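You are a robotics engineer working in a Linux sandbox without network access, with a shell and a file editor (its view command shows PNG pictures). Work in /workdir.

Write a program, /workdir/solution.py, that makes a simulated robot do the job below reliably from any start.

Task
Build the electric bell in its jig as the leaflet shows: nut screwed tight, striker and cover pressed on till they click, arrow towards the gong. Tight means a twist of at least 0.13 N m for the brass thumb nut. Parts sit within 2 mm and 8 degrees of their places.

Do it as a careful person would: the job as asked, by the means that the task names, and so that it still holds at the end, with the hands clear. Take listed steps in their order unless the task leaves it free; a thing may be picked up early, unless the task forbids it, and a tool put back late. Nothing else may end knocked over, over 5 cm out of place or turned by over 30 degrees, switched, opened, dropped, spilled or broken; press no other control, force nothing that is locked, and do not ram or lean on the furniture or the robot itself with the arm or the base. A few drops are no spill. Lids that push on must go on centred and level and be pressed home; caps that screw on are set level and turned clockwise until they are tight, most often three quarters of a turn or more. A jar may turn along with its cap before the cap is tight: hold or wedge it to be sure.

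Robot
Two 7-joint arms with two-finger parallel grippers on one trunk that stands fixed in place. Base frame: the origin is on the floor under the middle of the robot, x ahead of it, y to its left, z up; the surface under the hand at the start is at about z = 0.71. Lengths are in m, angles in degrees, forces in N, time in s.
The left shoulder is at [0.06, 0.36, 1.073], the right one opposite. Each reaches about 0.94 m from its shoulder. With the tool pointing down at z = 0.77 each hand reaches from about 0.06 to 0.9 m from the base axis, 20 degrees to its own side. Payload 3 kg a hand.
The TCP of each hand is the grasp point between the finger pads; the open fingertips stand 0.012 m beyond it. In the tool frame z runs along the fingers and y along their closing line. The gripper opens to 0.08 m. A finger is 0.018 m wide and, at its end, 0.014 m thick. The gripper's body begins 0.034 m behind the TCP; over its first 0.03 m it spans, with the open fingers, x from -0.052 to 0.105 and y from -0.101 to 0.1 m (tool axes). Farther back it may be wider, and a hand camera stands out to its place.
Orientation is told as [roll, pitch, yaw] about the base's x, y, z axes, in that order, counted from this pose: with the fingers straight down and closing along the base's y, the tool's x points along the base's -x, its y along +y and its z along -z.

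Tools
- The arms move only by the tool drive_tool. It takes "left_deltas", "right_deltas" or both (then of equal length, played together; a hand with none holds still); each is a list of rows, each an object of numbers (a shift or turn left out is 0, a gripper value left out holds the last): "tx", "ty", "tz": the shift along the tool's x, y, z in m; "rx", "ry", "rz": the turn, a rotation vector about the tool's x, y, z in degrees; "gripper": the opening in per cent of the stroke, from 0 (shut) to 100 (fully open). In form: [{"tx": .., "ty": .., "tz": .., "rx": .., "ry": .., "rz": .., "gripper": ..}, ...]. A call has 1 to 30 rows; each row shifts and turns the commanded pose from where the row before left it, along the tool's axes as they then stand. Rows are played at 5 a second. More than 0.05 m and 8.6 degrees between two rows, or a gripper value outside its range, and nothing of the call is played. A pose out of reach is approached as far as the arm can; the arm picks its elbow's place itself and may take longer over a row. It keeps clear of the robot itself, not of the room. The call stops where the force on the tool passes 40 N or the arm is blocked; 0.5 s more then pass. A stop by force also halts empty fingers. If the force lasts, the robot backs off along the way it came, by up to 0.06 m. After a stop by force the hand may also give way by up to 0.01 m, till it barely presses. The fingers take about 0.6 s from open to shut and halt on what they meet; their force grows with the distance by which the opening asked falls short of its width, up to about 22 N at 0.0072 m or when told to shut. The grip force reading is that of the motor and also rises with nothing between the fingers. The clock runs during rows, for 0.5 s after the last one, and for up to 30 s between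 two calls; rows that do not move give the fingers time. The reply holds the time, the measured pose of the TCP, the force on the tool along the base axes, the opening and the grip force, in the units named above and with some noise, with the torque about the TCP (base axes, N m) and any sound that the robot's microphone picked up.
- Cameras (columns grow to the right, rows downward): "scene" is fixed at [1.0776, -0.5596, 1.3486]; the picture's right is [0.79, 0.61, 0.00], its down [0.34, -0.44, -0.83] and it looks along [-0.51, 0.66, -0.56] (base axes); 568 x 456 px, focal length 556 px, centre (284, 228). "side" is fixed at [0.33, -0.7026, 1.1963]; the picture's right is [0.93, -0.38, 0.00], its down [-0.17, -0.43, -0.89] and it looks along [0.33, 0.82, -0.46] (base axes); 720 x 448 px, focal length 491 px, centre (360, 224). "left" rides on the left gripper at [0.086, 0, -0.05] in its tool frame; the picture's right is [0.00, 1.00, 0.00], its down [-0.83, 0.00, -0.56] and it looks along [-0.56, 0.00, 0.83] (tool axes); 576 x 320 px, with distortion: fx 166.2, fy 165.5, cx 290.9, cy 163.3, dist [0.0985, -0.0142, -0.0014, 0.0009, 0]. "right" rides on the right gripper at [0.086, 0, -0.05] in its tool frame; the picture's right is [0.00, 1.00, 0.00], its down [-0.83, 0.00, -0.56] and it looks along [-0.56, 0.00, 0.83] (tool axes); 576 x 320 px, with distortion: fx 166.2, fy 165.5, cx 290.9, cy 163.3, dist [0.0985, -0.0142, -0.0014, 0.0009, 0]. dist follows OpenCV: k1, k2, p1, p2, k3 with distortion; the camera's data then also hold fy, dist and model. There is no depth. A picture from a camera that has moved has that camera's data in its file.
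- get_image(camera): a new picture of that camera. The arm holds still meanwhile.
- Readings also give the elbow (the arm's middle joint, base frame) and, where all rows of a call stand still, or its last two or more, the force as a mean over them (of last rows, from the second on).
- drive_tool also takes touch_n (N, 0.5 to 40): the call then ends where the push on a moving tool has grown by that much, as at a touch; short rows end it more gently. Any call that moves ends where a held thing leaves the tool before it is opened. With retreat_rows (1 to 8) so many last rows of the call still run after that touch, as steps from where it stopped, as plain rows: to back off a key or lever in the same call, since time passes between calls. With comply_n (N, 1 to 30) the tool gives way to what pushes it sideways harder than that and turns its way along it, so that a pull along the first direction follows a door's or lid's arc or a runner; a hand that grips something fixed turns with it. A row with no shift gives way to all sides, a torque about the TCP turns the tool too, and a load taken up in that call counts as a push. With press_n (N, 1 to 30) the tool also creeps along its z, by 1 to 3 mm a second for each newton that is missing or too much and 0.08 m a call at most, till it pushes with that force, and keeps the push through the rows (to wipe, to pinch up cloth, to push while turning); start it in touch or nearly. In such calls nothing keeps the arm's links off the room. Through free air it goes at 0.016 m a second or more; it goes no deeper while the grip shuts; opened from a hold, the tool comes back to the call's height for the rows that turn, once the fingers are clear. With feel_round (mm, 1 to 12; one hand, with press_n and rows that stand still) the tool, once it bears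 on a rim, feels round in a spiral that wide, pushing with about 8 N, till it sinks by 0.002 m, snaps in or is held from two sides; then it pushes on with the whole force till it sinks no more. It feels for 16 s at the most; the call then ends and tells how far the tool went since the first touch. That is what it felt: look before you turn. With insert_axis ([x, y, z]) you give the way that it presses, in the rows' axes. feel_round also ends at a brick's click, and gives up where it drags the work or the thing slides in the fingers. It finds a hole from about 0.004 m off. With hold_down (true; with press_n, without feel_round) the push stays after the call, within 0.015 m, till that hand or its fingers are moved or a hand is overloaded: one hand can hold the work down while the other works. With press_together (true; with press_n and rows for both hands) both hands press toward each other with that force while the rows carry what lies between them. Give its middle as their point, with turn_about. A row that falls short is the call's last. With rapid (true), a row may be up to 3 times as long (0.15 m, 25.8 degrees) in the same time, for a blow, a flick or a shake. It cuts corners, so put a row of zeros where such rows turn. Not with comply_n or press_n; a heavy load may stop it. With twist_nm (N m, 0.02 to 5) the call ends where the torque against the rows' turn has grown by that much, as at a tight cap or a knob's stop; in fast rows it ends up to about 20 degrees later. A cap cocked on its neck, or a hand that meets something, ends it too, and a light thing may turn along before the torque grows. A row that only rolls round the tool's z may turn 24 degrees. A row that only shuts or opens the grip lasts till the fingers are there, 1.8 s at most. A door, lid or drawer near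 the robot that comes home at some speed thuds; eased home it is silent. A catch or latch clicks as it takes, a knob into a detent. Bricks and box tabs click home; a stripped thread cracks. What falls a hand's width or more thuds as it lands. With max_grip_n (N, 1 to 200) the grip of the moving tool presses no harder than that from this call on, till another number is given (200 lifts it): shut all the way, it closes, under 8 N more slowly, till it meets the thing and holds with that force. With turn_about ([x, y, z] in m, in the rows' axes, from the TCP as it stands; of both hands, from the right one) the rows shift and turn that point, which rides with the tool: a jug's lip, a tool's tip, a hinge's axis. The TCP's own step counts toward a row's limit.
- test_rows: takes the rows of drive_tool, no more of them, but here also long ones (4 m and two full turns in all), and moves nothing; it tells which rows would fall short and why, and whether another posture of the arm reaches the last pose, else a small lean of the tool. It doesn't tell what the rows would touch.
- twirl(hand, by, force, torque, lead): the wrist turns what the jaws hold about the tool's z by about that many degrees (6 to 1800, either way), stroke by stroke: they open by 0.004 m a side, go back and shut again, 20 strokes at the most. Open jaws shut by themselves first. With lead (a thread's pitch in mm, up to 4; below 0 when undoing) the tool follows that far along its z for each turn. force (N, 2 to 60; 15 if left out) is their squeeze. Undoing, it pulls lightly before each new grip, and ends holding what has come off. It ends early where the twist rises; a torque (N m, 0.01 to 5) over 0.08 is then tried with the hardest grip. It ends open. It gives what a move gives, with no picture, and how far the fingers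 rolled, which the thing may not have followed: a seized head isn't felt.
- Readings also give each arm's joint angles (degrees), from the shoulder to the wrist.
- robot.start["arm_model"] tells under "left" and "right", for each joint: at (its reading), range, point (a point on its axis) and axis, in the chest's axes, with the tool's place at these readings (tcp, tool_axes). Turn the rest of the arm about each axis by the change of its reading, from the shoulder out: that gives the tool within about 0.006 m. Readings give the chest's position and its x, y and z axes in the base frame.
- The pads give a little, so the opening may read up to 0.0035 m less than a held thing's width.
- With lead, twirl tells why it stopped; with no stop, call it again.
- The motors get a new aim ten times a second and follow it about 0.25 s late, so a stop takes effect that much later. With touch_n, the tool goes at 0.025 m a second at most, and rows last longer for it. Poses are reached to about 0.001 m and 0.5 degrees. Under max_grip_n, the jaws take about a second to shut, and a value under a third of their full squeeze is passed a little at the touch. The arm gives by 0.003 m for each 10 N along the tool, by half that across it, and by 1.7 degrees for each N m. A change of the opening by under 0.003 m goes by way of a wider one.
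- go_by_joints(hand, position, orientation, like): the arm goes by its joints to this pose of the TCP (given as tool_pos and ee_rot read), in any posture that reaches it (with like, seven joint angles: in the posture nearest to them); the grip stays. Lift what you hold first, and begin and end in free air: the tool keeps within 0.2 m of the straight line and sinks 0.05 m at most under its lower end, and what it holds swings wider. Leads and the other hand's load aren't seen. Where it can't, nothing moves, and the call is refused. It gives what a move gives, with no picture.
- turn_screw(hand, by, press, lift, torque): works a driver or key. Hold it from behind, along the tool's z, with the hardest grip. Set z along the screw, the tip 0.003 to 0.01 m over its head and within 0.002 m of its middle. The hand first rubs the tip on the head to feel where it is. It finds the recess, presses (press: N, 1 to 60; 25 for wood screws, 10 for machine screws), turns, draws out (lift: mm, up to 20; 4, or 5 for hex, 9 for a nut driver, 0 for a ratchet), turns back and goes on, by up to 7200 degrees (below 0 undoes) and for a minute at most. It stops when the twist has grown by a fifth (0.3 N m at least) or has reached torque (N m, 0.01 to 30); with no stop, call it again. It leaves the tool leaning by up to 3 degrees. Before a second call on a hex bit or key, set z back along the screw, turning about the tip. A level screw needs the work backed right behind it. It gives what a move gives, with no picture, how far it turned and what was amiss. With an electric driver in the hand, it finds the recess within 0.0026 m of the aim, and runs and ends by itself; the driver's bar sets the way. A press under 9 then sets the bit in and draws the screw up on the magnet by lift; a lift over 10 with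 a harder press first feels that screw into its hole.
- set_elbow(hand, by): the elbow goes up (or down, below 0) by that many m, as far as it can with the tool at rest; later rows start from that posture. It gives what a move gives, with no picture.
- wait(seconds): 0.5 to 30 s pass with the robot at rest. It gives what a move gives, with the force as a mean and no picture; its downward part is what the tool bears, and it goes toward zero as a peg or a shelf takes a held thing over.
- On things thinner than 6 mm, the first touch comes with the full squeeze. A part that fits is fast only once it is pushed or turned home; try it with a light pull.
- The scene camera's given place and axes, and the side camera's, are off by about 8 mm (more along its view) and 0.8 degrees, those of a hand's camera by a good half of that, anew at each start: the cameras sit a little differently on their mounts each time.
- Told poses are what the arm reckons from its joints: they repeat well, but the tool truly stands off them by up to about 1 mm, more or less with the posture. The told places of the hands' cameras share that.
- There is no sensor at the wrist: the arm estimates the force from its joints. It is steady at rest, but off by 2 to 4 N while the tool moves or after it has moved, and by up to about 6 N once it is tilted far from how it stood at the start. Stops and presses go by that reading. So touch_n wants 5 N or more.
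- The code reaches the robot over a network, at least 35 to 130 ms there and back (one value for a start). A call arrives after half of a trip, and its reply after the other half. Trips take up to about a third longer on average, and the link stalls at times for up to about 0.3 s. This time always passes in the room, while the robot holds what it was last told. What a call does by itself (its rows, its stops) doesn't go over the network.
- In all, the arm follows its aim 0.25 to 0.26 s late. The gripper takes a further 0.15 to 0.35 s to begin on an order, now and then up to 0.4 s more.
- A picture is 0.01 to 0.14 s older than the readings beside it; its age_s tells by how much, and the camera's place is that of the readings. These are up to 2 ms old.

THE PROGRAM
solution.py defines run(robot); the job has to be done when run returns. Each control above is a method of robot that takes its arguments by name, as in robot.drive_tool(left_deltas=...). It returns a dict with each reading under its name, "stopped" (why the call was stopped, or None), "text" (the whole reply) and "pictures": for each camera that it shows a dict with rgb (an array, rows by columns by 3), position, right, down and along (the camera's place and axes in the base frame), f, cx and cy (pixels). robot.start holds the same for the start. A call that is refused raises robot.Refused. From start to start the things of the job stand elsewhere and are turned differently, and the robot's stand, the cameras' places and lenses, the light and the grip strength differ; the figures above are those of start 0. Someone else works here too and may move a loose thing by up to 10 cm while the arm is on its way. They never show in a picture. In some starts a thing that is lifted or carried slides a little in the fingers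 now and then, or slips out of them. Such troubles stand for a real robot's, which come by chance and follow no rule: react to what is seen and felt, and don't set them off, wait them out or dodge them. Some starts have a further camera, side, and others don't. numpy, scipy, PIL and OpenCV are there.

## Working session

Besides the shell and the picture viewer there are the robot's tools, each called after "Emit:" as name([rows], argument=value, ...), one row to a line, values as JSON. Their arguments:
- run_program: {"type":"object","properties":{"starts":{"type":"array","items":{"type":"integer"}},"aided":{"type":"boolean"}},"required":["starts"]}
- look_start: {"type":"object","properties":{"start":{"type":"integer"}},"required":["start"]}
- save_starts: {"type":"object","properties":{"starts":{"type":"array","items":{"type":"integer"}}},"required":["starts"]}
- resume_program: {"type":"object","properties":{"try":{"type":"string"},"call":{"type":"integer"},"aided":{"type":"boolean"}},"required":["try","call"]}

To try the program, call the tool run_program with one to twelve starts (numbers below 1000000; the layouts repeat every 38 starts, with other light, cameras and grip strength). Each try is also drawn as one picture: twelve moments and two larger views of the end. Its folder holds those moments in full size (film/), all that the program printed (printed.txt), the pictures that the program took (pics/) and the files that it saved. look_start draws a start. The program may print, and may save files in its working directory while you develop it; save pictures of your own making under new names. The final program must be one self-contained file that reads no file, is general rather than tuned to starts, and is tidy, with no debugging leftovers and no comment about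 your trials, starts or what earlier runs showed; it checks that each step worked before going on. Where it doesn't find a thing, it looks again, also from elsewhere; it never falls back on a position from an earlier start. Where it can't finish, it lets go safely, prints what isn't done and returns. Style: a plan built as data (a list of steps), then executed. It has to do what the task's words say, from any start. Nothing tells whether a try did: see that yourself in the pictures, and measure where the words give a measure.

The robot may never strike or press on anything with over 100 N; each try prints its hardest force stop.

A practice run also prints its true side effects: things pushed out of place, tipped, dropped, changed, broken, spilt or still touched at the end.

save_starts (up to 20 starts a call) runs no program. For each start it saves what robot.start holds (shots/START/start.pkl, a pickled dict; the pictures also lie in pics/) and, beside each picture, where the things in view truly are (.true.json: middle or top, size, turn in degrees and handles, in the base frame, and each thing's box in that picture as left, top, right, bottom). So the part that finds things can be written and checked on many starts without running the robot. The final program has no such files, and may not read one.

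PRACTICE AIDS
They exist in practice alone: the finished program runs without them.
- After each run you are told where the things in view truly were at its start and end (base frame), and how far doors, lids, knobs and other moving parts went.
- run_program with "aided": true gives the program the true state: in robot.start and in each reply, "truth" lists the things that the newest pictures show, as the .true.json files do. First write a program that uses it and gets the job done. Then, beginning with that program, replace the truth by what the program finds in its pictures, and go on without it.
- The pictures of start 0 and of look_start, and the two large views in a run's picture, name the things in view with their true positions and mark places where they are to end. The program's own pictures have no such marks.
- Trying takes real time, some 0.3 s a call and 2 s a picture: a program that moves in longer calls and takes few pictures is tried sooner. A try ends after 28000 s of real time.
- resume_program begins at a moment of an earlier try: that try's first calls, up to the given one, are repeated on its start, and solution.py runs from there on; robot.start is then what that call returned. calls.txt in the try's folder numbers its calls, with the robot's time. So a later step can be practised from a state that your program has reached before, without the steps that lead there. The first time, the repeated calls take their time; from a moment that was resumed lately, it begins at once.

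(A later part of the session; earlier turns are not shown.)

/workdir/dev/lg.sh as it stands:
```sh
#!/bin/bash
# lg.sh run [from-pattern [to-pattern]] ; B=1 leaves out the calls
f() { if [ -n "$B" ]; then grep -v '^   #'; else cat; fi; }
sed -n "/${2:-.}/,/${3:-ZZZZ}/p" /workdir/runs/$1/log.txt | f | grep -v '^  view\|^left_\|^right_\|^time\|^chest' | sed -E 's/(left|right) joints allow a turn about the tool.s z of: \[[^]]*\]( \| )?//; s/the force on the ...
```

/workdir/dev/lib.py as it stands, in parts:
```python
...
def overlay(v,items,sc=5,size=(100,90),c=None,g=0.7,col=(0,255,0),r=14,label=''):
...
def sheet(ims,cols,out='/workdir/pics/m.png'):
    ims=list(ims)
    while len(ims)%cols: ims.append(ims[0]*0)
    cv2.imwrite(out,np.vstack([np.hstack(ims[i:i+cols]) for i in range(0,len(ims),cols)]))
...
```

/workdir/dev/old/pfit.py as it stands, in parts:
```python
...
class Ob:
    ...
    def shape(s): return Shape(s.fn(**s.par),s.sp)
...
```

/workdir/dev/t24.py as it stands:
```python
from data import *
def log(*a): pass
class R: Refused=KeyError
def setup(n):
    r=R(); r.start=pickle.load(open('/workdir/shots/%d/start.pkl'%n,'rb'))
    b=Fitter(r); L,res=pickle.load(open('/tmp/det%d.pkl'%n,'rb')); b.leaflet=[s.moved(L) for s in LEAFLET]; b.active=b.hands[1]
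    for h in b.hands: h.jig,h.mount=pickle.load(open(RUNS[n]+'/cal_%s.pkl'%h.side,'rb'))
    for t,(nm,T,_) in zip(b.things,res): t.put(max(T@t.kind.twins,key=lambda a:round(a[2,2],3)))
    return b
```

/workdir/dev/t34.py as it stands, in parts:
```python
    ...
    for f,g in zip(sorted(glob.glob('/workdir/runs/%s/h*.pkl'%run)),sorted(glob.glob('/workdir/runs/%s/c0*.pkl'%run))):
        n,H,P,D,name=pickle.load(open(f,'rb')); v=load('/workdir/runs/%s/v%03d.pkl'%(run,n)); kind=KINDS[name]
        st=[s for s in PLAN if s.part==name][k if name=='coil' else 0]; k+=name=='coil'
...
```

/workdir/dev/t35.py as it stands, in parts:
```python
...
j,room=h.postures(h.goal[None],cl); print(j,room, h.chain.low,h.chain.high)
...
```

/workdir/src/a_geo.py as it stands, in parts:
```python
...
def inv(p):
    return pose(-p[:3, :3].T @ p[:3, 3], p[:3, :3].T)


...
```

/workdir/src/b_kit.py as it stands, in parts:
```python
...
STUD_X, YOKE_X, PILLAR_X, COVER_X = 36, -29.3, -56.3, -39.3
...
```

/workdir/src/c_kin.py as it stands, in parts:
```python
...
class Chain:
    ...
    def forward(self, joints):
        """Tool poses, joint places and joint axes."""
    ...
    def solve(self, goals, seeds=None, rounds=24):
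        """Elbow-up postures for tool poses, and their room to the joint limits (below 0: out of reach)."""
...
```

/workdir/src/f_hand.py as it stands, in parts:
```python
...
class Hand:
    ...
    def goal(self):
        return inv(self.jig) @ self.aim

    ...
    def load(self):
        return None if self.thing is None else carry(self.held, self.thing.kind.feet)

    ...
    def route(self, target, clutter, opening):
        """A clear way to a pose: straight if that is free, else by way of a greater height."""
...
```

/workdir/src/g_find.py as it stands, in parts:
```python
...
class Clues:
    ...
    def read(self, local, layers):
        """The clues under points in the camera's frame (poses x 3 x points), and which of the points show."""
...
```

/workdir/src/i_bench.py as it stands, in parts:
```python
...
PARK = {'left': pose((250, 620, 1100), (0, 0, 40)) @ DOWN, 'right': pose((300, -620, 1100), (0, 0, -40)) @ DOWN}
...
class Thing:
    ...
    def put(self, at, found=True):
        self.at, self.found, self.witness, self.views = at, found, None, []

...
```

```bash
cd /workdir/dev && ls ../runs/014_start0/film; cat >> t35.py <<'E'
sc=json.load(open('/workdir/start0/pics/000_scene.json'))
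import glob
f=sorted(glob.glob('/workdir/runs/014_start0/film/*'))[-1]
f=[g for g in sorted(glob.glob('/workdir/runs/014_start0/film/*')) if cv2.imread(g).shape[:2]==(456,568)][-1]
im=cv2.imread(f); print(f)
im=cv2.copyMakeBorder(im,150,0,200,0,cv2.BORDER_CONSTANT)
R=np.array([sc['right'],sc['down'],sc['along']]); 
for j3,col in ((-150,(255,0,255)),(-60,(255,0,0)),(0,(0,255,0)),(60,(0,0,255))):
    seed=j.copy()
    for k in range(10):
        seed[0,2]+=j3/10; seed[0,0]-=j3*.05
        seed,_r=h.chain.solve(h.jig@h.goal[None],seed,5)
    print(seed.round())
    P=h.chain.forward(seed)[1][0]; L=(P-1000*np.array(sc['position']))@R.T; uv=L[:,:2]/L[:,2:]*sc['f']+(sc['cx']+200,sc['cy']+150)
    cv2.polylines(im,[uv.astype(np.int32)],False,col,1)
cv2.imwrite('/workdir/pics/m.png',im)
E
python3 t35.py | tail -5
```

```text
00_0s.png
01_24s.png
02_50s.png
03_112s.png
04_139s.png
05_184s.png
06_239s.png
07_300s.png
08_374s.png
09_533s.png
10_662s.png
11_795s.png
[[ 50.  59. -10.  65.  10.  57. -70.]] [34.96] True
[[ 44.  58.   0.  65.   0.  57. -66.]] [34.96] True
[[ 38.  59.  10.  65. -10.  57. -62.]] [34.96] True
[[ 32.  60.  19.  64. -20.  58. -58.]] [34.95] True
[[ 27.  62.  28.  64. -29.  60. -54.]] [34.95] TrueTraceback (most recent call last):
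  File "/workdir/dev/t35.py", line 30, in <module>
    f=[g for g in sorted(glob.glob('/workdir/runs/014_start0/film/*')) if cv2.imread(g).shape[:2]==(456,568)][-1]
      ~~~~~~~~~~~~~~~~~~~~~~~~~~~~~~~~~~~~~~~~~~~~~~~~~~~~~~~~~~~~~~~~~~~~~~~~~~~~~~~~~~~~~~~~~~~~~~~~~~~~~~~^^^^
IndexError: list index out of range
```

View /workdir/pics/m.png

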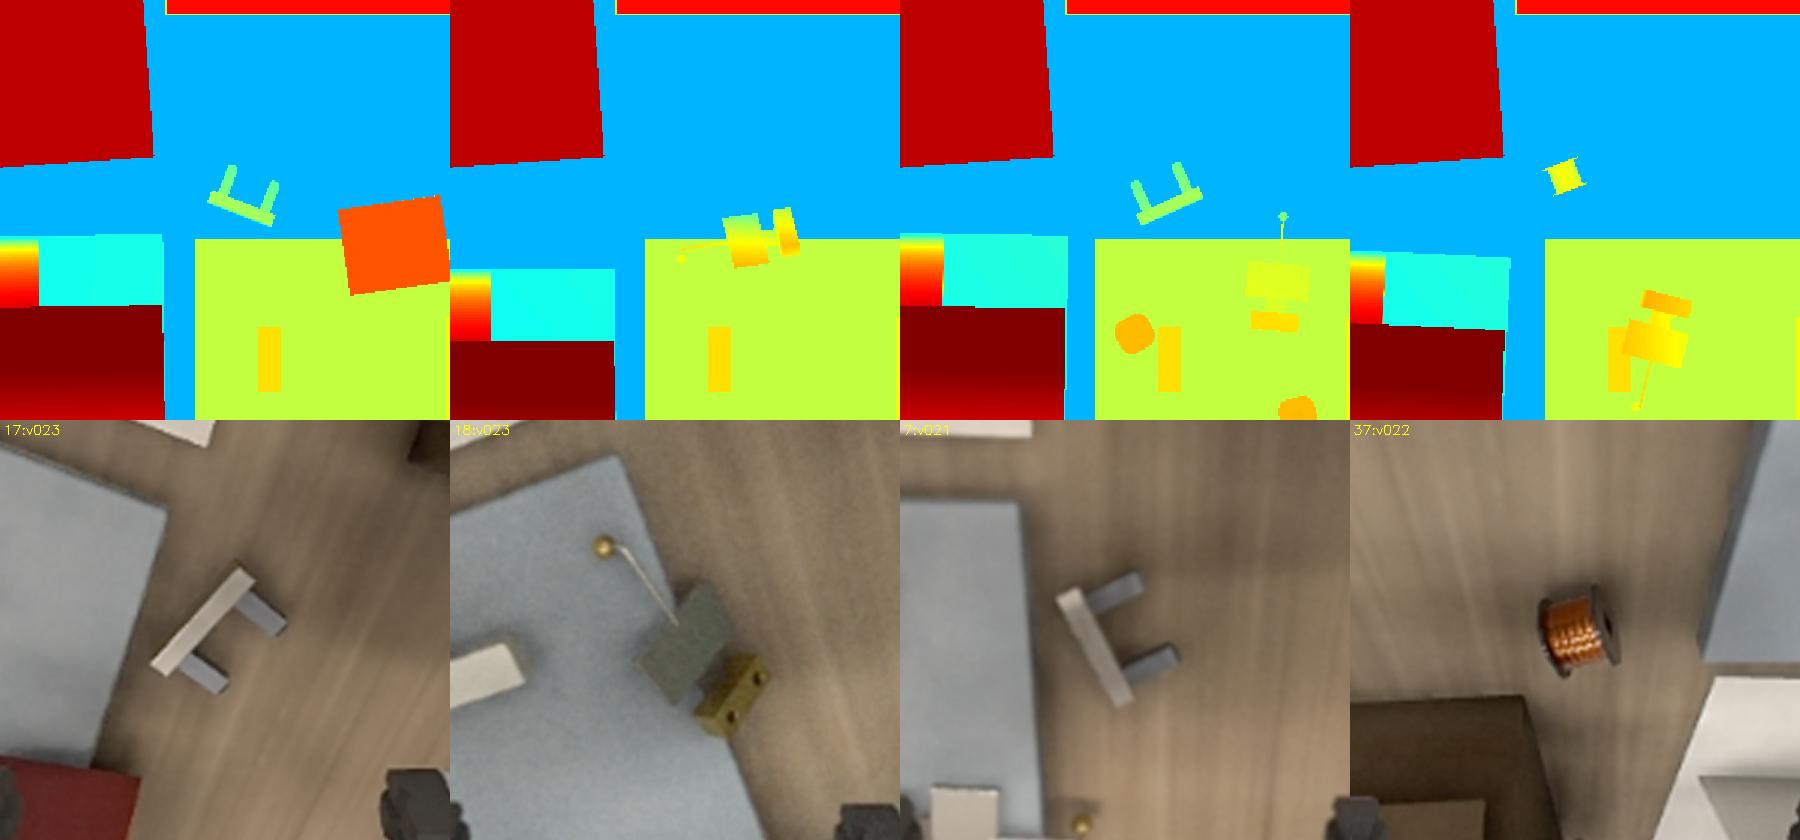

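```bash
cd /workdir/dev && python3 - <<'E'
import cv2
print(cv2.imread('/workdir/runs/014_start0/film/11_795s.png').shape)
s=open('t35.py').read()
s=s.replace("f=[g for g in sorted(glob.glob('/workdir/runs/014_start0/film/*')) if cv2.imread(g).shape[:2]==(456,568)][-1]\n","")
s=s.replace("im=cv2.imread(f); print(f)","im=cv2.imread(f); im=cv2.resize(im,(568,456))")
open('t35.py','w').write(s)
E
python3 t35.py | tail -4
```

```text
(400, 640, 3)
[[ 77.  80. -66.  61.  69.  75. -89.]]
[[ 62.  63. -29.  64.  30.  60. -78.]]
[[ 44.  58.   0.  65.   0.  57. -66.]]
[[ 26.  63.  29.  64. -30.  60. -53.]]
```

View /workdir/pics/m.png

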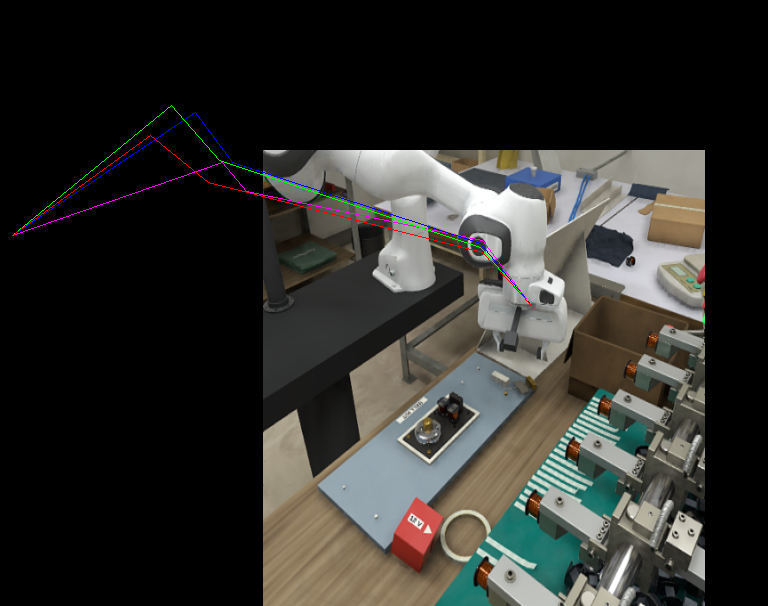

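```bash
cd /workdir/dev && cat >> t35.py <<'E'
print()
for sg in (-1,1):
    seed=j.copy()
    for k in range(16):
        seed[0,2]+=sg*20; seed[0,0]-=sg*8
        seed,_r=h.chain.solve(h.jig@h.goal[None],seed,5)
        h.reading['right_joint angles']=seed[0]
        print(seed.round(),_r.round(), h.chain.solve(h.jig@h.goal[None],seed)[0].round(), h.route(inv(h.jig)@PARK['right'],cl,80) is not None)
E
python3 t35.py | tail -32
```

```text
[[ 50.  59.  -9.  65.  10.  57. -70.]] [35.] [[ 45.  58.  -1.  65.   1.  57. -66.]] True
[[ 56.  60. -19.  64.  19.  58. -74.]] [34.] [[ 45.  58.  -2.  65.   2.  57. -67.]] True
[[ 61.  62. -28.  64.  28.  60. -78.]] [34.] [[ 46.  58.  -3.  65.   3.  57. -67.]] True
[[ 66.  65. -36.  63.  37.  62. -81.]] [33.] [[ 47.  58.  -4.  65.   4.  57. -68.]] True
[[ 70.  68. -45.  63.  46.  65. -84.]] [31.] [[ 47.  58.  -5.  65.   5.  57. -68.]] True
[[ 73.  72. -53.  62.  54.  68. -86.]] [27.] [[ 48.  58.  -5.  65.   6.  57. -68.]] True
[[ 76.  76. -60.  61.  63.  72. -88.]] [23.] [[ 48.  59.  -6.  65.   7.  57. -69.]] True
[[ 78.  80. -68.  61.  71.  76. -89.]] [19.] [[ 49.  59.  -7.  65.   7.  57. -69.]] True
[[ 79.  85. -75.  61.  78.  80. -90.]] [14.] [[ 49.  59.  -8.  65.   8.  57. -69.]] True
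[[ 80.  89. -82.  60.  86.  83. -90.]] [10.] [[ 49.  59.  -8.  65.   8.  57. -69.]] True
[[ 80.  94. -89.  60.  93.  87. -90.]] [5.] [[ 50.  59.  -9.  65.   9.  57. -70.]] True
[[ 80.  98. -96.  61. 101.  91. -90.]] [1.] [[ 50.  59.  -9.  65.   9.  57. -70.]] True
[[  80.   99. -100.   61.  104.   93.  -90.]] [-1.] [[ 50.  59.  -9.  65.  10.  57. -70.]] True
[[  80.   99. -101.   61.  106.   94.  -90.]] [-1.] [[ 50.  59.  -9.  65.  10.  57. -70.]] True
[[  80.   99. -102.   61.  106.   94.  -90.]] [-1.] [[ 50.  59.  -9.  65.  10.  57. -70.]] True
[[  80.   99. -102.   61.  107.   94.  -90.]] [-1.] [[ 50.  59.  -9.  65.  10.  57. -70.]] True
[[ 38.  59.   9.  65.  -9.  57. -62.]] [35.] [[ 44.  58.   1.  65.  -1.  57. -65.]] True
[[ 32.  60.  19.  64. -19.  58. -58.]] [34.] [[ 43.  58.   2.  65.  -2.  57. -65.]] True
[[ 27.  62.  28.  64. -28.  60. -54.]] [34.] [[ 42.  58.   3.  65.  -3.  57. -65.]] True
[[ 23.  65.  36.  63. -37.  62. -51.]] [33.] [[ 42.  58.   4.  65.  -4.  57. -64.]] True
[[ 19.  68.  45.  63. -46.  65. -48.]] [31.] [[ 41.  58.   5.  65.  -5.  57. -64.]] True
[[ 15.  72.  53.  62. -54.  68. -46.]] [27.] [[ 41.  58.   5.  65.  -5.  57. -63.]] True
[[ 13.  76.  60.  61. -62.  72. -44.]] [23.] [[ 40.  59.   6.  65.  -6.  57. -63.]] True
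[[ 11.  80.  68.  61. -70.  76. -43.]] [19.] [[ 40.  59.   7.  65.  -7.  57. -63.]] True
[[  9.  85.  75.  61. -78.  79. -42.]] [14.] [[ 39.  59.   8.  65.  -8.  57. -63.]] True
[[  8.  89.  82.  60. -86.  83. -42.]] [10.] [[ 39.  59.   8.  65.  -8.  57. -62.]] True
[[  8.  94.  89.  60. -93.  87. -41.]] [5.] [[ 39.  59.   9.  65.  -9.  57. -62.]] True
[[   8.   98.   96.   61. -100.   91.  -42.]] [1.] [[ 38.  59.   9.  65.  -9.  57. -62.]] True
[[   8.   99.  100.   61. -104.   93.  -42.]] [-1.] [[ 38.  59.   9.  65.  -9.  57. -62.]] True
[[   8.   99.  101.   61. -106.   94.  -42.]] [-1.] [[ 38.  59.   9.  65.  -9.  57. -62.]] True
[[   8.   99.  102.   61. -106.   94.  -42.]] [-1.] [[ 38.  59.   9.  65.  -9.  57. -62.]] True
[[   8.   99.  102.   61. -106.   94.  -42.]] [-1.] [[ 38.  59.   9.  65.  -9.  57. -62.]] True
```

```bash
cd /workdir && W=170 dev/lg.sh 014_start0 "ADVANCE yoke" "ADVANCE coil" | grep -v "find tape" | head -60 | cut -c1-170; echo; W=170 dev/lg.sh 014_start1 "ADVANCE yoke" "ADVANCE coil" | grep -v "find tape" | sed -n '/in hand/,$p' | head -30
```

```text
ADVANCE yoke t56 found (array([-113.6, 71.3, 14.9]), 0)
 move ('build_in', 'yoke', 'left')
 #34 t85 l drive n5 g80 -> [-114.57 72.07 95.83] F[-0. -0. 0.] w80.1 gf0 
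 #37 t90 l drive n17 g80 -> [-113.27 71.17 95.83] F[2. -0. 0.] w80.1 gf0 
 find yoke q1.46 seen 9393 [-113.4 71. 14.7] tilt 0 was [-113.6 71.3 14.9] False
ADVANCE yoke t91 found (array([-113.4, 71. , 14.7]), 0)
 move ('build_in', 'yoke', 'left')
 grip cost 0.0 pinch 0 turn 180 lean 0 aside 0 gap 14 width 37.0 z [0. 0. -1.]
 #40 t97 l drive n2 g51 -> [-114.07 72.29 86.23] F[1. -0. -0.] w51.0 gf0 
 #41 t98 l drive n4 g51 {'touch_n': 12} -> [-113.77 71.93 66.33] F[1. -1. 1.] w51.0 gf0 
 last look [0.09 -0.14 0.34] [0.14 0. -0.09]
 #44 t104 l drive n15 g- {'touch_n': 7} -> [-113.78 71.63 21.13] F[2. -1. 0.] w51.0 gf0 
 #45 t106 l drive n1 g0 -> [-113.78 71.73 21.23] F[2. -1. -0.] w36.9 gf22 
 #46 t108 l drive n6 g- -> [-114.47 71.73 66.13] F[0. -2. 0.] w36.9 gf22 
 #47 t110 l drive n5 g- -> [-30.6 0.58 84.67] F[1. -1. -0.] w36.9 gf22 
 #48 t112 l drive n1 g- {'touch_n': 12} -> [-30.5 0.67 41.87] F[1. -2. -1.] w36.9 gf22 
 in hand [0.73 0.64 0.72 0.67 0.73] [[0.5, -0.0, -0.7, -1.0], [0.8, -0.0, -0.9, -1.2]]
 TRUE slip [0.1 0.1 0.3] fit [0.4 -0. -0.7] tilt 0 mine 0 1
 seat seen off by [-0.22 -0.02 0.57] lean 1.068002536325713
 #51 t115 l drive n2 g- -> [-30.1 0.88 36.87] F[1. -2. -0.] w36.9 gf22 
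 #52 t116 l drive n9 g- {'touch_n': 8} -> [-29.8 1.29 35.07] F[0. -2. 2.] w36.9 gf22 stopped in row 6 (left hand): TOUCH
 #53 t118 l drive n7 g- {'touch_n': 10} -> [-30. 0.79 34.87] F[1. -1. 2.] w36.9 gf22 stopped in row 6 (left hand): TOUCH
 inserted, left [-0.67 0.82 6.31]
 #54 t124 l drive n6 g- {'press_n': 12, 'feel_round': 3} -> [-29.8 -2.01 34.86] F[1. -0. 1.] w36.9 gf22 the left tool went since the first touch: [-0.0035, 0.0, -0.0003] 
 #55 t124 l drive n1 g- -> [-29.6 -2.01 34.86] F[1. 0. 1.] w36.9 gf22 
 felt, left [-0.27 -1.98 6.3 ]
 #56 t126 l drive n3 g- -> [-29.7 -1.84 46.86] F[1. -1. -1.] w36.9 gf22 
 #57 t127 l drive n1 g- {'touch_n': 12} -> [-28.9 0.47 42.27] F[1. -0. 0.] w36.9 gf22 
 in hand [0.79 0.79 0.76 0.82 0.74] [[0.1, 0.0, -0.2, 0.5], [-1.3, 0.0, 0.3, 1.8]]
 TRUE slip [-0. -0.4 0. ] fit [0.1 0. -0.2] tilt 2 mine 0 1
 seat seen off by [-0.52 -0.96 0.72] lean 0.956532249175433
 #60 t129 l drive n2 g- -> [-29.7 -0.82 37.07] F[1. 0. -0.] w36.9 gf22 
 #61 t131 l drive n9 g- {'touch_n': 8} -> [-29.1 -0.61 35.07] F[0. 0. 1.] w36.9 gf22 stopped in row 6 (left hand): TOUCH
 #62 t133 l drive n7 g- {'touch_n': 10} -> [-29.3 -0.31 34.97] F[0. 0. 1.] w36.9 gf22 stopped in row 6 (left hand): TOUCH
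 inserted, left [0.23 0.54 6.47]
 #63 t140 l drive n6 g- {'press_n': 12, 'feel_round': 3} -> [-30.2 -0.2 28.97] F[0. -0. -0.] w36.9 gf22 the left tool went since the first touch: [0.0, 0.0017, -0.0062] |
 #64 t140 l drive n1 g- -> [-30.1 -0.2 28.97] F[0. -0. 0.] w36.9 gf21 
 felt, left [-0.58 0.65 0.47]
 #65 t142 l drive n1 g44 -> [-30.1 -0.1 28.97] F[1. -0. 0.] w43.8 gf0 
 #66 t143 l drive n6 g- -> [-30.2 0.61 73.67] F[-1. -0. 1.] w43.8 gf0 
ADVANCE yoke t143 found seated (array([-29.8, -0.9, 23.2]), 0)
 #67 t146 l drive n7 g80 -> [-29.09 -0.26 103.97] F[1. 0. 0.] w79.8 gf0 
 #70 t151 l drive n17 g80 -> [-28.59 -0.15 104.17] F[2. -1. -1.] w79.8 gf0 
 seat fit [0.41] [-0.16 0.89 0.23] [0.5 -0.51 0.01] raw [-0.66 -0.2 0.52]
ADVANCE coil t152 found (array([-128.2, -97.2, 9.9]), 0)

 in hand [0.52 0.49 0.43 0.48 0.53] [[-0.4, 0.0, -0.6, 1.4], [-6.7, -0.1, 1.8, 7.5]]
 TRUE slip [-0.1 0.4 -0. ] fit [-0.2 -0. -0.6] tilt 1 mine 0 1
 seat seen off by [-0.06 -0.16 0.84] lean 6.447157776898921
 #50 t125 l drive n2 g- -> [-33.23 -0.53 38.55] F[0. 0. 1.] w36.9 gf29 
 #51 t126 l drive n9 g- {'touch_n': 8} -> [-33.13 -0.62 36.35] F[-0. 0. 0.] w36.9 gf29 stopped in row 4 (left hand): TOUCH
 #52 t128 l drive n7 g- {'touch_n': 10} -> [-32.53 0.08 36.45] F[1. -0. 0.] w36.9 gf29 stopped in row 6 (left hand): TOUCH
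 inserted, left [-0.64 0.28 6.43]
 #53 t133 l drive n6 g- {'press_n': 12, 'feel_round': 3} -> [-31.54 0.69 30.55] F[-0. 2. 0.] w36.9 gf29 the left tool went since the first touch: [0.0008, -0.0015, -0.006
 #54 t134 l drive n1 g- -> [-31.44 0.59 30.55] F[-0. 2. 0.] w36.9 gf29 
 felt, left [0.46 0.8 0.53]
 #55 t136 l drive n1 g44 -> [-31.44 0.59 30.55] F[0. 2. -0.] w43.8 gf0 
 #56 t137 l drive n6 g- -> [-36.41 0.1 74.96] F[1. 1. -0.] w43.8 gf0 
ADVANCE yoke t137 found seated (array([-29.4, -0.2, 23.3]), 0)
 #57 t139 l drive n2 g80 -> [-36.88 1.12 112.96] F[2. 0. -1.] w79.8 gf0 
 #60 t144 l drive n17 g80 -> [-26.78 7.53 112.77] F[2. 2. 0.] w79.8 gf0 
 seat fit [0.54] [0.28 0.89 0.64] [0.09 0.56 -0.11] raw [0.2 0.63 1.03]
ADVANCE coil t145 found (array([38.1, -69.3, 10.1]), 0)
```

```bash
cd /workdir/dev && cat > t36.py <<'E'
from lib import *
ims=[]
for run in ('014_start0','014_start1'):
    dd={s:[d for d in (pickle.load(open(f,'rb')) for f in sorted(glob.glob('/workdir/runs/%s/v0[12]*.pkl'%run))) if d['side']==s] for s in ('left','right')}
    for k in (0,1,5):
        v=load('/workdir/runs/%s/v%03d.pkl'%(run,k)); 
        if not dd[v.side]: continue
        d=dd[v.side][0]; v.put(inv(d['jig'])@v.told,d['mount'])
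        ims.append(overlay(v,[],6,(90,80),c=(YOKE_X,0,10),g=0.45))
sheet(ims,3)
E
python3 t36.py
```

```text
(no output)
```

View /workdir/pics/m.png

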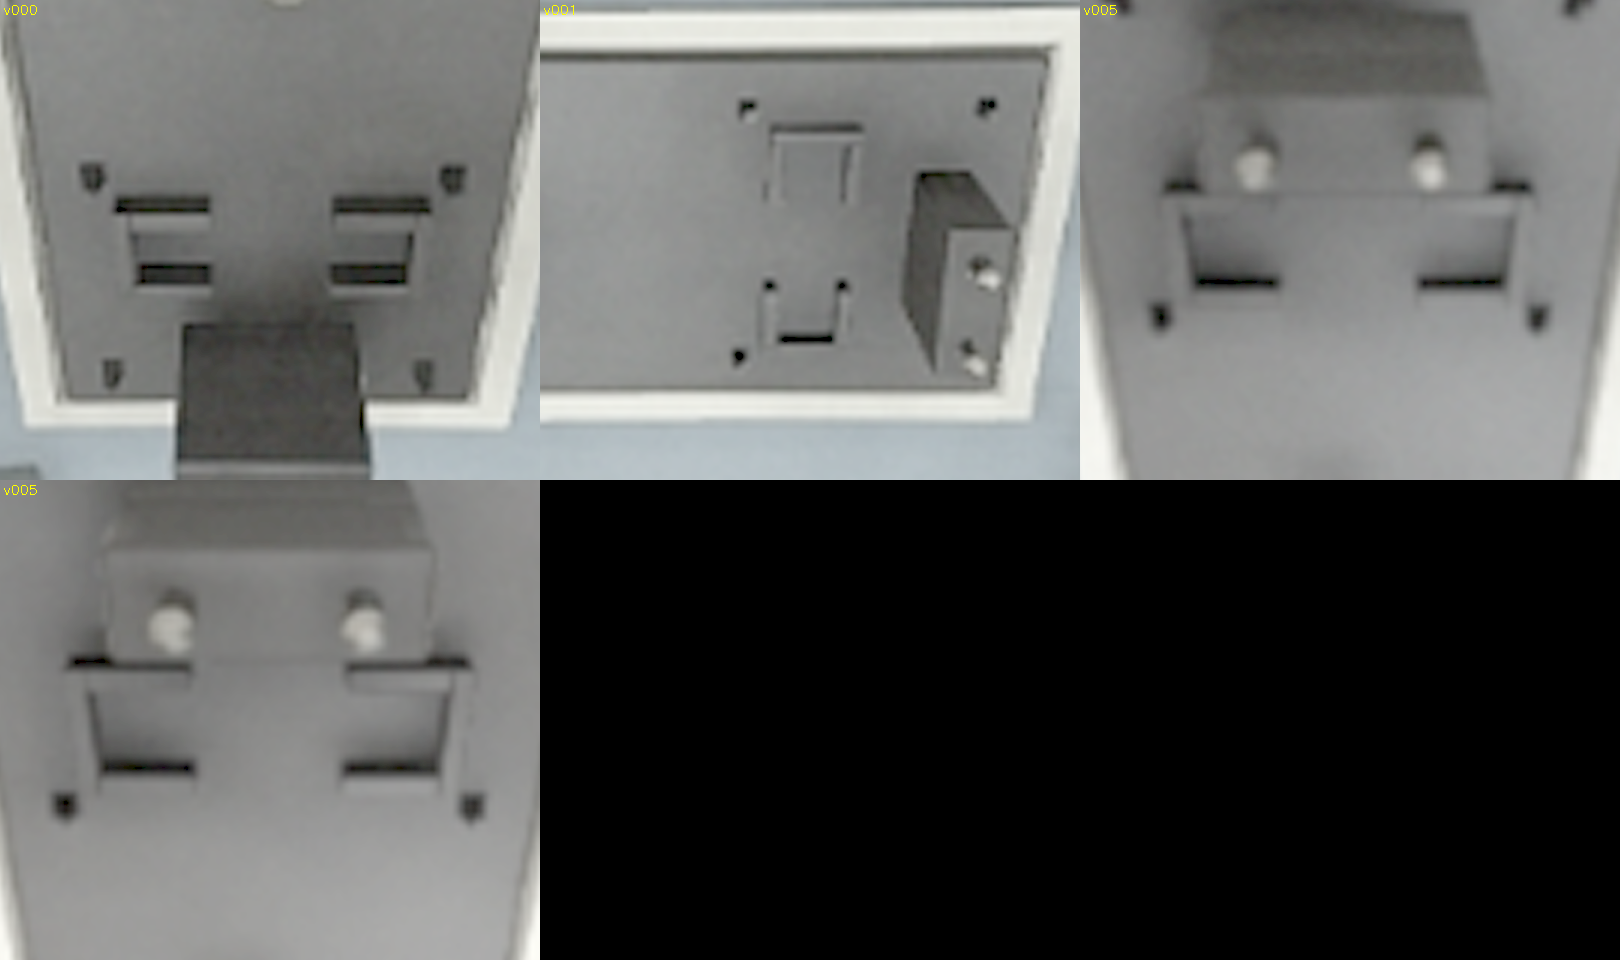

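```bash
cd /workdir && grep -h "feel_round" runs/014_start*/log.txt | sed 's/.*F\[/F[/' | cut -c1-420; echo; grep -h "inserted\|felt\|seat seen\|pressed" runs/014_start*/log.txt | paste -sd' ' | sed 's/  seat seen/\nseen/g; s/ \+/ /g' | cut -c1-200; W=120 dev/lg.sh 014_start1 "ADVANCE nut" "ADVANCE striker" | sed -n '/inserted/,$p' | grep -v "find tape" | head -60
```

```text
F[ 1. -0.  1.] w36.9 gf22 left joints allow a turn about the tool's z of: [190.0, -210.0] | the left tool went since the first touch: [-0.0035, 0.0, -0.0003] | stopped in row 6 (left hand): it sank and bears again, or is held from two sides; the commanded pose is now the measured one
F[ 0. -0. -0.] w36.9 gf22 left joints allow a turn about the tool's z of: [190.0, -210.0] | the left tool went since the first touch: [0.0, 0.0017, -0.0062] | stopped in row 6 (left hand): it sank and bears again, or is held from two sides; the commanded pose is now the measured one
F[-0.  2.  0.] w36.9 gf29 left joints allow a turn about the tool's z of: [200.0, -210.0] | the left tool went since the first touch: [0.0008, -0.0015, -0.006] | stopped in row 6 (left hand): it sank and bears again, or is held from two sides; the commanded pose is now the measured one


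seen off by [-0.22 -0.02 0.57] lean 1.068002536325713 inserted, left [-0.67 0.82 6.31] felt, left [-0.27 -1.98 6.3 ] 
seen off by [-0.52 -0.96 0.72] lean 0.956532249175433 inserted, left [0.23 0.54 6.47] felt, left [-0.58 0.65 0.47] 
seen off by [-0.26 -0.86 -0.31] lean 4.906787650537734 inserted, left [-0.3 0.82 12.01] 
seen off by [-0.15 -0.91 0.22] lean 4.386489765075333 inserted, left [ 0.19 -0.26 12.9 ] 
seen off by [-0.25 -0.94 0.57] lean 2.0928239407335916 inserted, left [0.14 0. 0.49] 
seen off by [-0.73 -0.37 -0.36] lean 0.38283810912586347 inserted, left [0.16 0.25 1.86] 
seen off by [-0.22 -1.02 0.33] lean 1.2591995635533542 inserted, left [0.09 0.4 6.27] 
seen off by [-0.06 -0.16 0.84] lean 6.447157776898921 inserted, left [-0.64 0.28 6.43] felt, left [0.46 0.8 0.53] 
seen off by [-0.23 -0.04 0.54] lean 4.279870331237157 inserted, left [ 0.3 -0.07 11.66] 
seen off by [-0.32 -0.17 0.79] lean 4.2389653266897085 inserted, left [-0.49 0.24 11.63] 
seen off by [ 0.03 -0.14 0.43] lean 2.887841228266226 inserted, left [0.69 0.68 0.24] 
seen off by [-0.19 0.26 0.65] lean 0.5739218925332551 inserted, left [-0.08 0.23 0.88] 
seen off by [ 0.12 -0.07 0.78] lean 1.087224075720823 inserted, left [-0.23 0.41 5.47] 
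seen off by [0.08 0.26 0.74] lean 1.4658159746054071 inserted, left [ 0.02 -0.53 0.69] pressed 20 [-0.29 0.22 0.86] clicks 1 
seen off by [0.15 0.15 0.38] lean 9.86103199576567 inserted, left [-0.35 0.17 1.11] pressed 20 [-0.67 0.49 0.62] clicks 1
 inserted, left [-0.23 0.41 5.47]
 #193 t417 r drive n1 g0 -> [36.04 -0.24 47.32] F[-1. -1. 1.] w18.9 gf29 
 #194 t420 r drive n8 g- -> [36.14 -0.44 47.12] F[-2. -1. 2.] w18.9 gf28 
 #195 t421 r drive n1 g28 -> [35.94 -0.94 46.22] F[-1. -0. -2.] w27.9 gf0 
 #196 t422 r drive n1 g- -> [36.34 -0.74 48.32] F[-1. -1. -2.] w27.9 gf0 
 #197 t425 r drive n12 g- -> [35.94 -0.54 48.82] F[-2. -1. -0.] w27.9 gf0 
 #198 t426 r drive n1 g0 -> [35.94 -0.54 48.52] F[-2. -2. 0.] w18.9 gf28 
 #199 t433 r drive n30 g- -> [36.34 -0.24 47.82] F[-2. -1. 0.] w18.9 gf29 
 #200 t434 r drive n1 g28 -> [36.14 -0.54 47.32] F[-1. -0. -2.] w27.9 gf0 
 #201 t435 r drive n1 g- -> [36.44 -0.44 48.62] F[-1. -0. -2.] w27.9 gf0 
 #202 t438 r drive n11 g- -> [36.14 -1.04 48.52] F[-2. -2. -1.] w27.9 gf0 
 #203 t439 r drive n1 g0 -> [36.14 -0.74 48.72] F[-2. -1. -1.] w18.9 gf30 
 #204 t446 r drive n30 g- -> [36.14 -0.54 48.12] F[-2. -2. 1.] w18.9 gf29 
 #205 t447 r drive n1 g28 -> [36.24 -0.24 47.12] F[-2. -0. 1.] w27.9 gf0 
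 #206 t448 r drive n1 g- -> [36.14 -0.44 46.22] F[-0. -0. -0.] w27.9 gf0 
 #207 t451 r drive n11 g- -> [36.24 -0.74 46.32] F[-2. -1. -1.] w27.9 gf0 
 #208 t452 r drive n1 g0 -> [36.34 -0.64 45.92] F[-1. -1. -1.] w18.9 gf29 
 #209 t459 r drive n30 g- -> [36.04 0.16 45.22] F[-1. 0. -1.] w18.9 gf29 
 #210 t460 r drive n1 g28 -> [36.04 0.16 45.22] F[-1. -0. -1.] w27.9 gf0 
 #211 t461 r drive n1 g- -> [36.14 -0.04 46.22] F[-2. -1. -2.] w27.9 gf0 
 #212 t464 r drive n11 g- -> [36.14 -0.34 45.92] F[-1. -1. -1.] w27.9 gf0 
 #213 t465 r drive n1 g0 -> [36.24 -0.34 45.82] F[-2. -1. -0.] w18.9 gf29 
 #214 t472 r drive n30 g- -> [36.24 0.16 45.02] F[-3. -1. 2.] w18.9 gf29 
 #215 t473 r drive n1 g28 -> [36.24 -0.54 44.92] F[-1. -1. -1.] w27.9 gf0 
 #216 t474 r drive n1 g- -> [36.04 -0.44 46.32] F[-2. -2. -2.] w27.9 gf0 
 #217 t476 r drive n11 g- -> [35.44 -0.24 46.32] F[-1. 0. -1.] w27.9 gf0 
 #218 t478 r drive n1 g0 -> [36.34 0.26 45.72] F[-2. -2. -0.] w18.9 gf29 
 #219 t484 r drive n30 g- -> [36.34 -0.44 45.22] F[-1. -0. -1.] w18.9 gf29 
 #220 t486 r drive n1 g28 -> [36.34 -0.44 45.22] F[-1. -1. -0.] w27.9 gf0 
 #221 t486 r drive n1 g- -> [35.94 -0.44 46.22] F[-1. -1. -1.] w27.9 gf0 
 #222 t489 r drive n11 g- -> [35.74 -0.54 45.82] F[-2. -0. -2.] w27.9 gf0 
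 #223 t491 r drive n1 g0 -> [36.44 -0.14 45.52] F[-2. -1. -0.] w18.9 gf29 
 #224 t497 r drive n30 g- -> [36.24 -0.34 44.92] F[-2. -0. -1.] w18.9 gf29 
 #225 t498 r drive n1 g28 -> [36.24 -0.34 44.92] F[-2. 0. -1.] w27.9 gf0 
 #226 t499 r drive n1 g- -> [36.24 -0.34 45.92] F[-3. -1. -1.] w27.9 gf0 
 #227 t502 r drive n11 g- -> [36.14 -0.34 46.42] F[-1. -0. -0.] w27.9 gf0 
 #228 t503 r drive n1 g0 -> [36.44 -0.54 45.72] F[-2. -1. -1.] w18.9 gf29 
 #229 t510 r drive n30 g- -> [36.04 -0.34 45.32] F[-3. -2. -1.] w18.9 gf29 
 #230 t511 r drive n1 g28 -> [36.04 -0.34 45.32] F[-3. -1. -2.] w27.9 gf0 
 #231 t512 r drive n1 g- -> [35.94 -0.33 43.72] F[-2. -2. -2.] w27.9 gf0 
 #232 t515 r drive n11 g- -> [35.94 -0.13 43.32] F[-1. -1. -1.] w27.9 gf0 
 #233 t516 r drive n1 g0 -> [36.14 0.07 43.12] F[-1. -1. -3.] w18.9 gf29 
 #234 t523 r drive n30 g- -> [36.04 0.37 42.42] F[-2. -1. 0.] w18.9 gf29 
 #235 t524 r drive n1 g28 -> [36.04 0.37 42.42] F[-3. -1. -0.] w27.9 gf0 
 #236 t525 r drive n1 g- -> [36.04 0.37 44.02] F[-2. -2. -1.] w27.9 gf0 
 #237 t527 r drive n5 g- -> [36.44 0.07 44.22] F[-2. -2. -0.] w27.9 gf0 
 #238 t553 r twirl n0 g- {'by': 240, 'force': 60, 'torque': 0.18, 'lead': 1} -> [36.64 0.17 43.82] F[-0. -1. -2.] w30.9 
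 #239 t554 r drive n1 g- -> [36.64 0.17 43.82] F[-0. -0. -2.] w30.9 gf0 
 #240 t566 r twirl n0 g- {'by': 240, 'force': 60, 'torque': 0.18, 'lead': 1} -> [35.94 -0.23 43.52] F[-3. -1. -3.] w29.7
 #241 t567 r drive n1 g- -> [35.94 -0.23 43.52] F[-3. -1. -3.] w29.7 gf0 
 #242 t569 r drive n6 g- -> [35.86 -0.38 88.92] F[-3. 0. -2.] w29.7 gf0 
ADVANCE nut t568 found seated (array([36.1, -0.1, 35.2]), 0)
 #243 t570 r drive n1 g80 -> [43.46 -5.92 117.71] F[-1. -2. -4.] w80.1 gf0 
 #246 t576 r drive n17 g80 -> [28.86 -6.2 117.52] F[-2. -2. -2.] w80.1 gf0 
 seat fit [1.45 1.44 1.42 1.2 1.17] [0.03 0.01 0.78] [-1.56 0.06 0.19] raw [-0.24 0.02 1.09]
ADVANCE striker t577 found (array([57.7, 164.5, -3.9]), 180)
```

```bash
cd /workdir && sed -n 343,408p runs/014_start0/log.txt | grep "^   #" | sed -E 's/left joints allow a turn about the tool.s z of: //; s/ +/ /g' | cut -c1-150 | tail -52; grep -h -o "| [a-z][^|]*" runs/0*/log.txt | sed -E 's/-?[0-9.]+/N/g' | sort | uniq -c | sort -rn | cut -c1-200 | head -20
```

```text
 #273 t621 l drive n11 g- -> [35.7 -0.97 47.66] F[ 1. -1. -1.] w27.9 gf0 [300.0, -90.0]
 #274 t622 l drive n1 g0 -> [36.2 -1.57 47.76] F[ 1. -1. -1.] w19.2 gf22 [300.0, -90.0]
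 #275 t629 l drive n30 g- -> [36.5 -0.97 46.96] F[-0. -1. -1.] w19.2 gf22 [60.0, -330.0]
 #276 t630 l drive n1 g- -> [36.5 -1.17 46.96] F[ 0. 1. -1.] w19.2 gf22 [60.0, -340.0]
 #277 t631 l drive n1 g28 -> [36.5 -1.17 46.96] F[-0. 0. -1.] w28.2 gf0 [60.0, -340.0]
 #278 t632 l drive n1 g- -> [36.5 -1.27 47.96] F[ 0. 0. -2.] w28.2 gf0 [60.0, -340.0]
 #279 t634 l drive n11 g- -> [36.4 -1.17 47.96] F[ 1. -1. -1.] w28.2 gf0 [300.0, -90.0]
 #280 t636 l drive n1 g0 -> [36. -1.27 47.96] F[-0. 1. -0.] w19.2 gf22 [300.0, -90.0]
 #281 t642 l drive n30 g- -> [36.1 -1.27 46.86] F[ 0. -1. 2.] w19.2 gf22 [60.0, -330.0]
 #282 t643 l drive n1 g- -> [36.1 -1.27 46.86] F[0. 0. 2.] w19.2 gf22 [60.0, -340.0]
 #283 t644 l drive n1 g28 -> [36.2 -1.37 46.76] F[ 0. -0. -0.] w28.2 gf0 [60.0, -340.0]
 #284 t645 l drive n1 g- -> [35.9 -1.47 47.86] F[ 1. -1. -1.] w28.2 gf0 [60.0, -340.0]
 #285 t648 l drive n11 g- -> [35.9 -1.27 47.46] F[ 1. 1. -0.] w28.2 gf0 [300.0, -90.0]
 #286 t649 l drive n1 g0 -> [35.7 -0.97 47.56] F[ 2. 0. -1.] w18.9 gf22 [300.0, -90.0]
 #287 t655 l drive n30 g- -> [36. -1.27 46.56] F[-2. 1. -0.] w18.9 gf22 [60.0, -330.0]
 #288 t656 l drive n1 g- -> [36.1 -1.07 46.36] F[-4. 2. 7.] w18.9 gf22 [60.0, -340.0]
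 #289 t658 l drive n1 g28 -> [36.1 -1.07 46.36] F[-2. -0. 0.] w27.9 gf0 [60.0, -340.0]
 #290 t658 l drive n1 g- -> [35.8 -1.06 45.06] F[-1. -0. 0.] w27.9 gf0 [60.0, -340.0]
 #291 t661 l drive n11 g- -> [35.4 -0.96 45.06] F[ 0. -1. -2.] w27.9 gf0 [300.0, -90.0]
 #292 t662 l drive n1 g0 -> [35.9 -0.96 45.26] F[-0. -1. -1.] w18.9 gf22 [300.0, -90.0]
 #293 t669 l drive n30 g- -> [36. -0.96 44.46] F[-0. -1. 4.] w18.9 gf22 [60.0, -330.0]
 #294 t670 l drive n1 g- -> [36. -0.96 44.46] F[-0. -0. 2.] w18.9 gf22 [60.0, -340.0]
 #295 t672 l drive n1 g28 -> [35.9 -1.06 44.26] F[ 0. -1. 0.] w27.9 gf0 [60.0, -340.0]
 #296 t672 l drive n1 g- -> [36.1 -0.96 45.26] F[-0. -0. -0.] w27.9 gf0 [60.0, -340.0]
 #297 t676 l drive n11 g- -> [35.7 -0.66 45.36] F[ 0. -0. -0.] w27.9 gf0 [300.0, -90.0]
 #298 t677 l drive n1 g0 -> [35.6 -0.86 45.36] F[ 0. 0. -0.] w19.2 gf22 [300.0, -90.0]
 #299 t683 l drive n30 g- -> [36. -1.26 44.46] F[-1. 2. 2.] w19.2 gf22 [60.0, -330.0]
 #300 t684 l drive n1 g- -> [36. -1.26 44.36] F[-1. 1. 2.] w19.2 gf22 [60.0, -340.0]
 #301 t685 l drive n1 g28 -> [36. -1.36 43.16] F[-0. 0. -0.] w28.2 gf0 [60.0, -340.0]
 #302 t686 l drive n1 g- -> [35.8 -1.26 44.76] F[-0. 0. -1.] w28.2 gf0 [60.0, -340.0]
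 #303 t689 l drive n11 g- -> [35.9 -0.86 45.26] F[-0. 1. -1.] w28.2 gf0 [300.0, -90.0]
 #304 t690 l drive n1 g0 -> [35.8 -0.76 45.26] F[-0. 0. -1.] w19.2 gf22 [300.0, -90.0]
 #305 t696 l drive n30 g- -> [35.7 -1.36 44.56] F[0. 0. 2.] w19.2 gf22 [60.0, -330.0]
 #306 t697 l drive n1 g- -> [35.8 -0.86 44.56] F[-5. 3. 7.] w19.2 gf22 [60.0, -340.0]
 #307 t699 l drive n1 g28 -> [35.7 -0.96 44.46] F[-1. -0. -1.] w28.2 gf0 [60.0, -340.0]
 #308 t700 l drive n1 g- -> [36.1 -1.05 40.26] F[-1. -1. -1.] w28.2 gf0 [60.0, -340.0]
 #309 t702 l drive n11 g- -> [35.7 -0.15 40.16] F[ 1. -0. 0.] w28.2 gf0 [300.0, -90.0]
 #310 t704 l drive n1 g0 -> [35.9 -0.55 40.46] F[0. 0. 0.] w19.2 gf22 [300.0, -90.0]
 #311 t710 l drive n30 g- -> [36. -0.65 39.96] F[1. 1. 1.] w19.2 gf22 [60.0, -330.0]
 #312 t711 l drive n1 g- -> [36. -0.65 39.96] F[2. 0. 3.] w19.2 gf22 [60.0, -340.0]
 #313 t712 l drive n1 g28 -> [36.2 -0.95 39.76] F[ 1. -0. 3.] w28.5 gf0 [60.0, -340.0]
 #314 t713 l drive n2 g- -> [35.9 -1.26 43.26] F[ 1. -0. -0.] w28.2 gf0 [60.0, -340.0]
 #315 t716 l drive n11 g- -> [36.4 -1.16 43.56] F[ 0. -1. -0.] w28.2 gf0 [300.0, -90.0]
 #316 t717 l drive n1 g0 -> [36.1 -0.86 43.56] F[-0. 0. -0.] w18.9 gf22 [300.0, -90.0]
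 #317 t718 l drive n4 g- -> [36. -0.96 43.46] F[-1. -2. 2.] w18.9 gf22 [290.0, -110.0]
 #318 t720 l drive n1 g28 -> [35.9 -1.36 42.36] F[-0. -2. -1.] w27.9 gf0 [290.0, -110.0]
 #319 t721 l drive n1 g- -> [35.9 -1.06 43.26] F[-1. -2. -1.] w27.9 gf0 [290.0, -110.0]
 #320 t722 l drive n4 g- -> [36.3 -1.06 43.46] F[ 1. -1. -0.] w27.9 gf0 [200.0, -200.0]
 #321 t748 l twirl n0 g- {'by': 240, 'force': 60, 'torque': 0.18, 'lead': 1} -> [35.2 -0.86 43.26] F[ 2. -1. -1.] w30.0 gf0 fingers rolled: 183.0 | st
 #322 t749 l drive n1 g- -> [35.9 -1.66 43.06] F[ 2. -0. -1.] w30.0 gf0 [180.0, -210.0]
 #323 t763 l twirl n0 g- {'by': 240, 'force': 60, 'torque': 0.18, 'lead': 1} -> [37.1 -0.96 43.06] F[0. 0. 0.] w30.0 gf0 fingers rolled: 32.0 | stroke
 #324 t764 l drive n1 g- -> [35.3 -0.86 43.16] F[ 0. -1. 0.] w30.0 gf0 [210.0, -180.0]
     22 | stopped in row N (right hand): the force on the tool changed by as much as was asked; the commanded pose now lies on the row's line, as far along as the tool got
     12 | strokes: N 
     12 | strokes: N
     12 | stopped: the twist at the wrist rose to the torque asked for
     11 | stopped in row N (left hand): the force on the tool changed by as much as was asked; the commanded pose now lies on the row's line, as far along as the tool got
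      4 | the left tool went since the first touch: [N, N, N] 
      4 | stopped in row N (left hand): it sank and bears again, or is held from two sides; the commanded pose is now the measured one
      4 | heard: snap
      3 | heard: snap 
```

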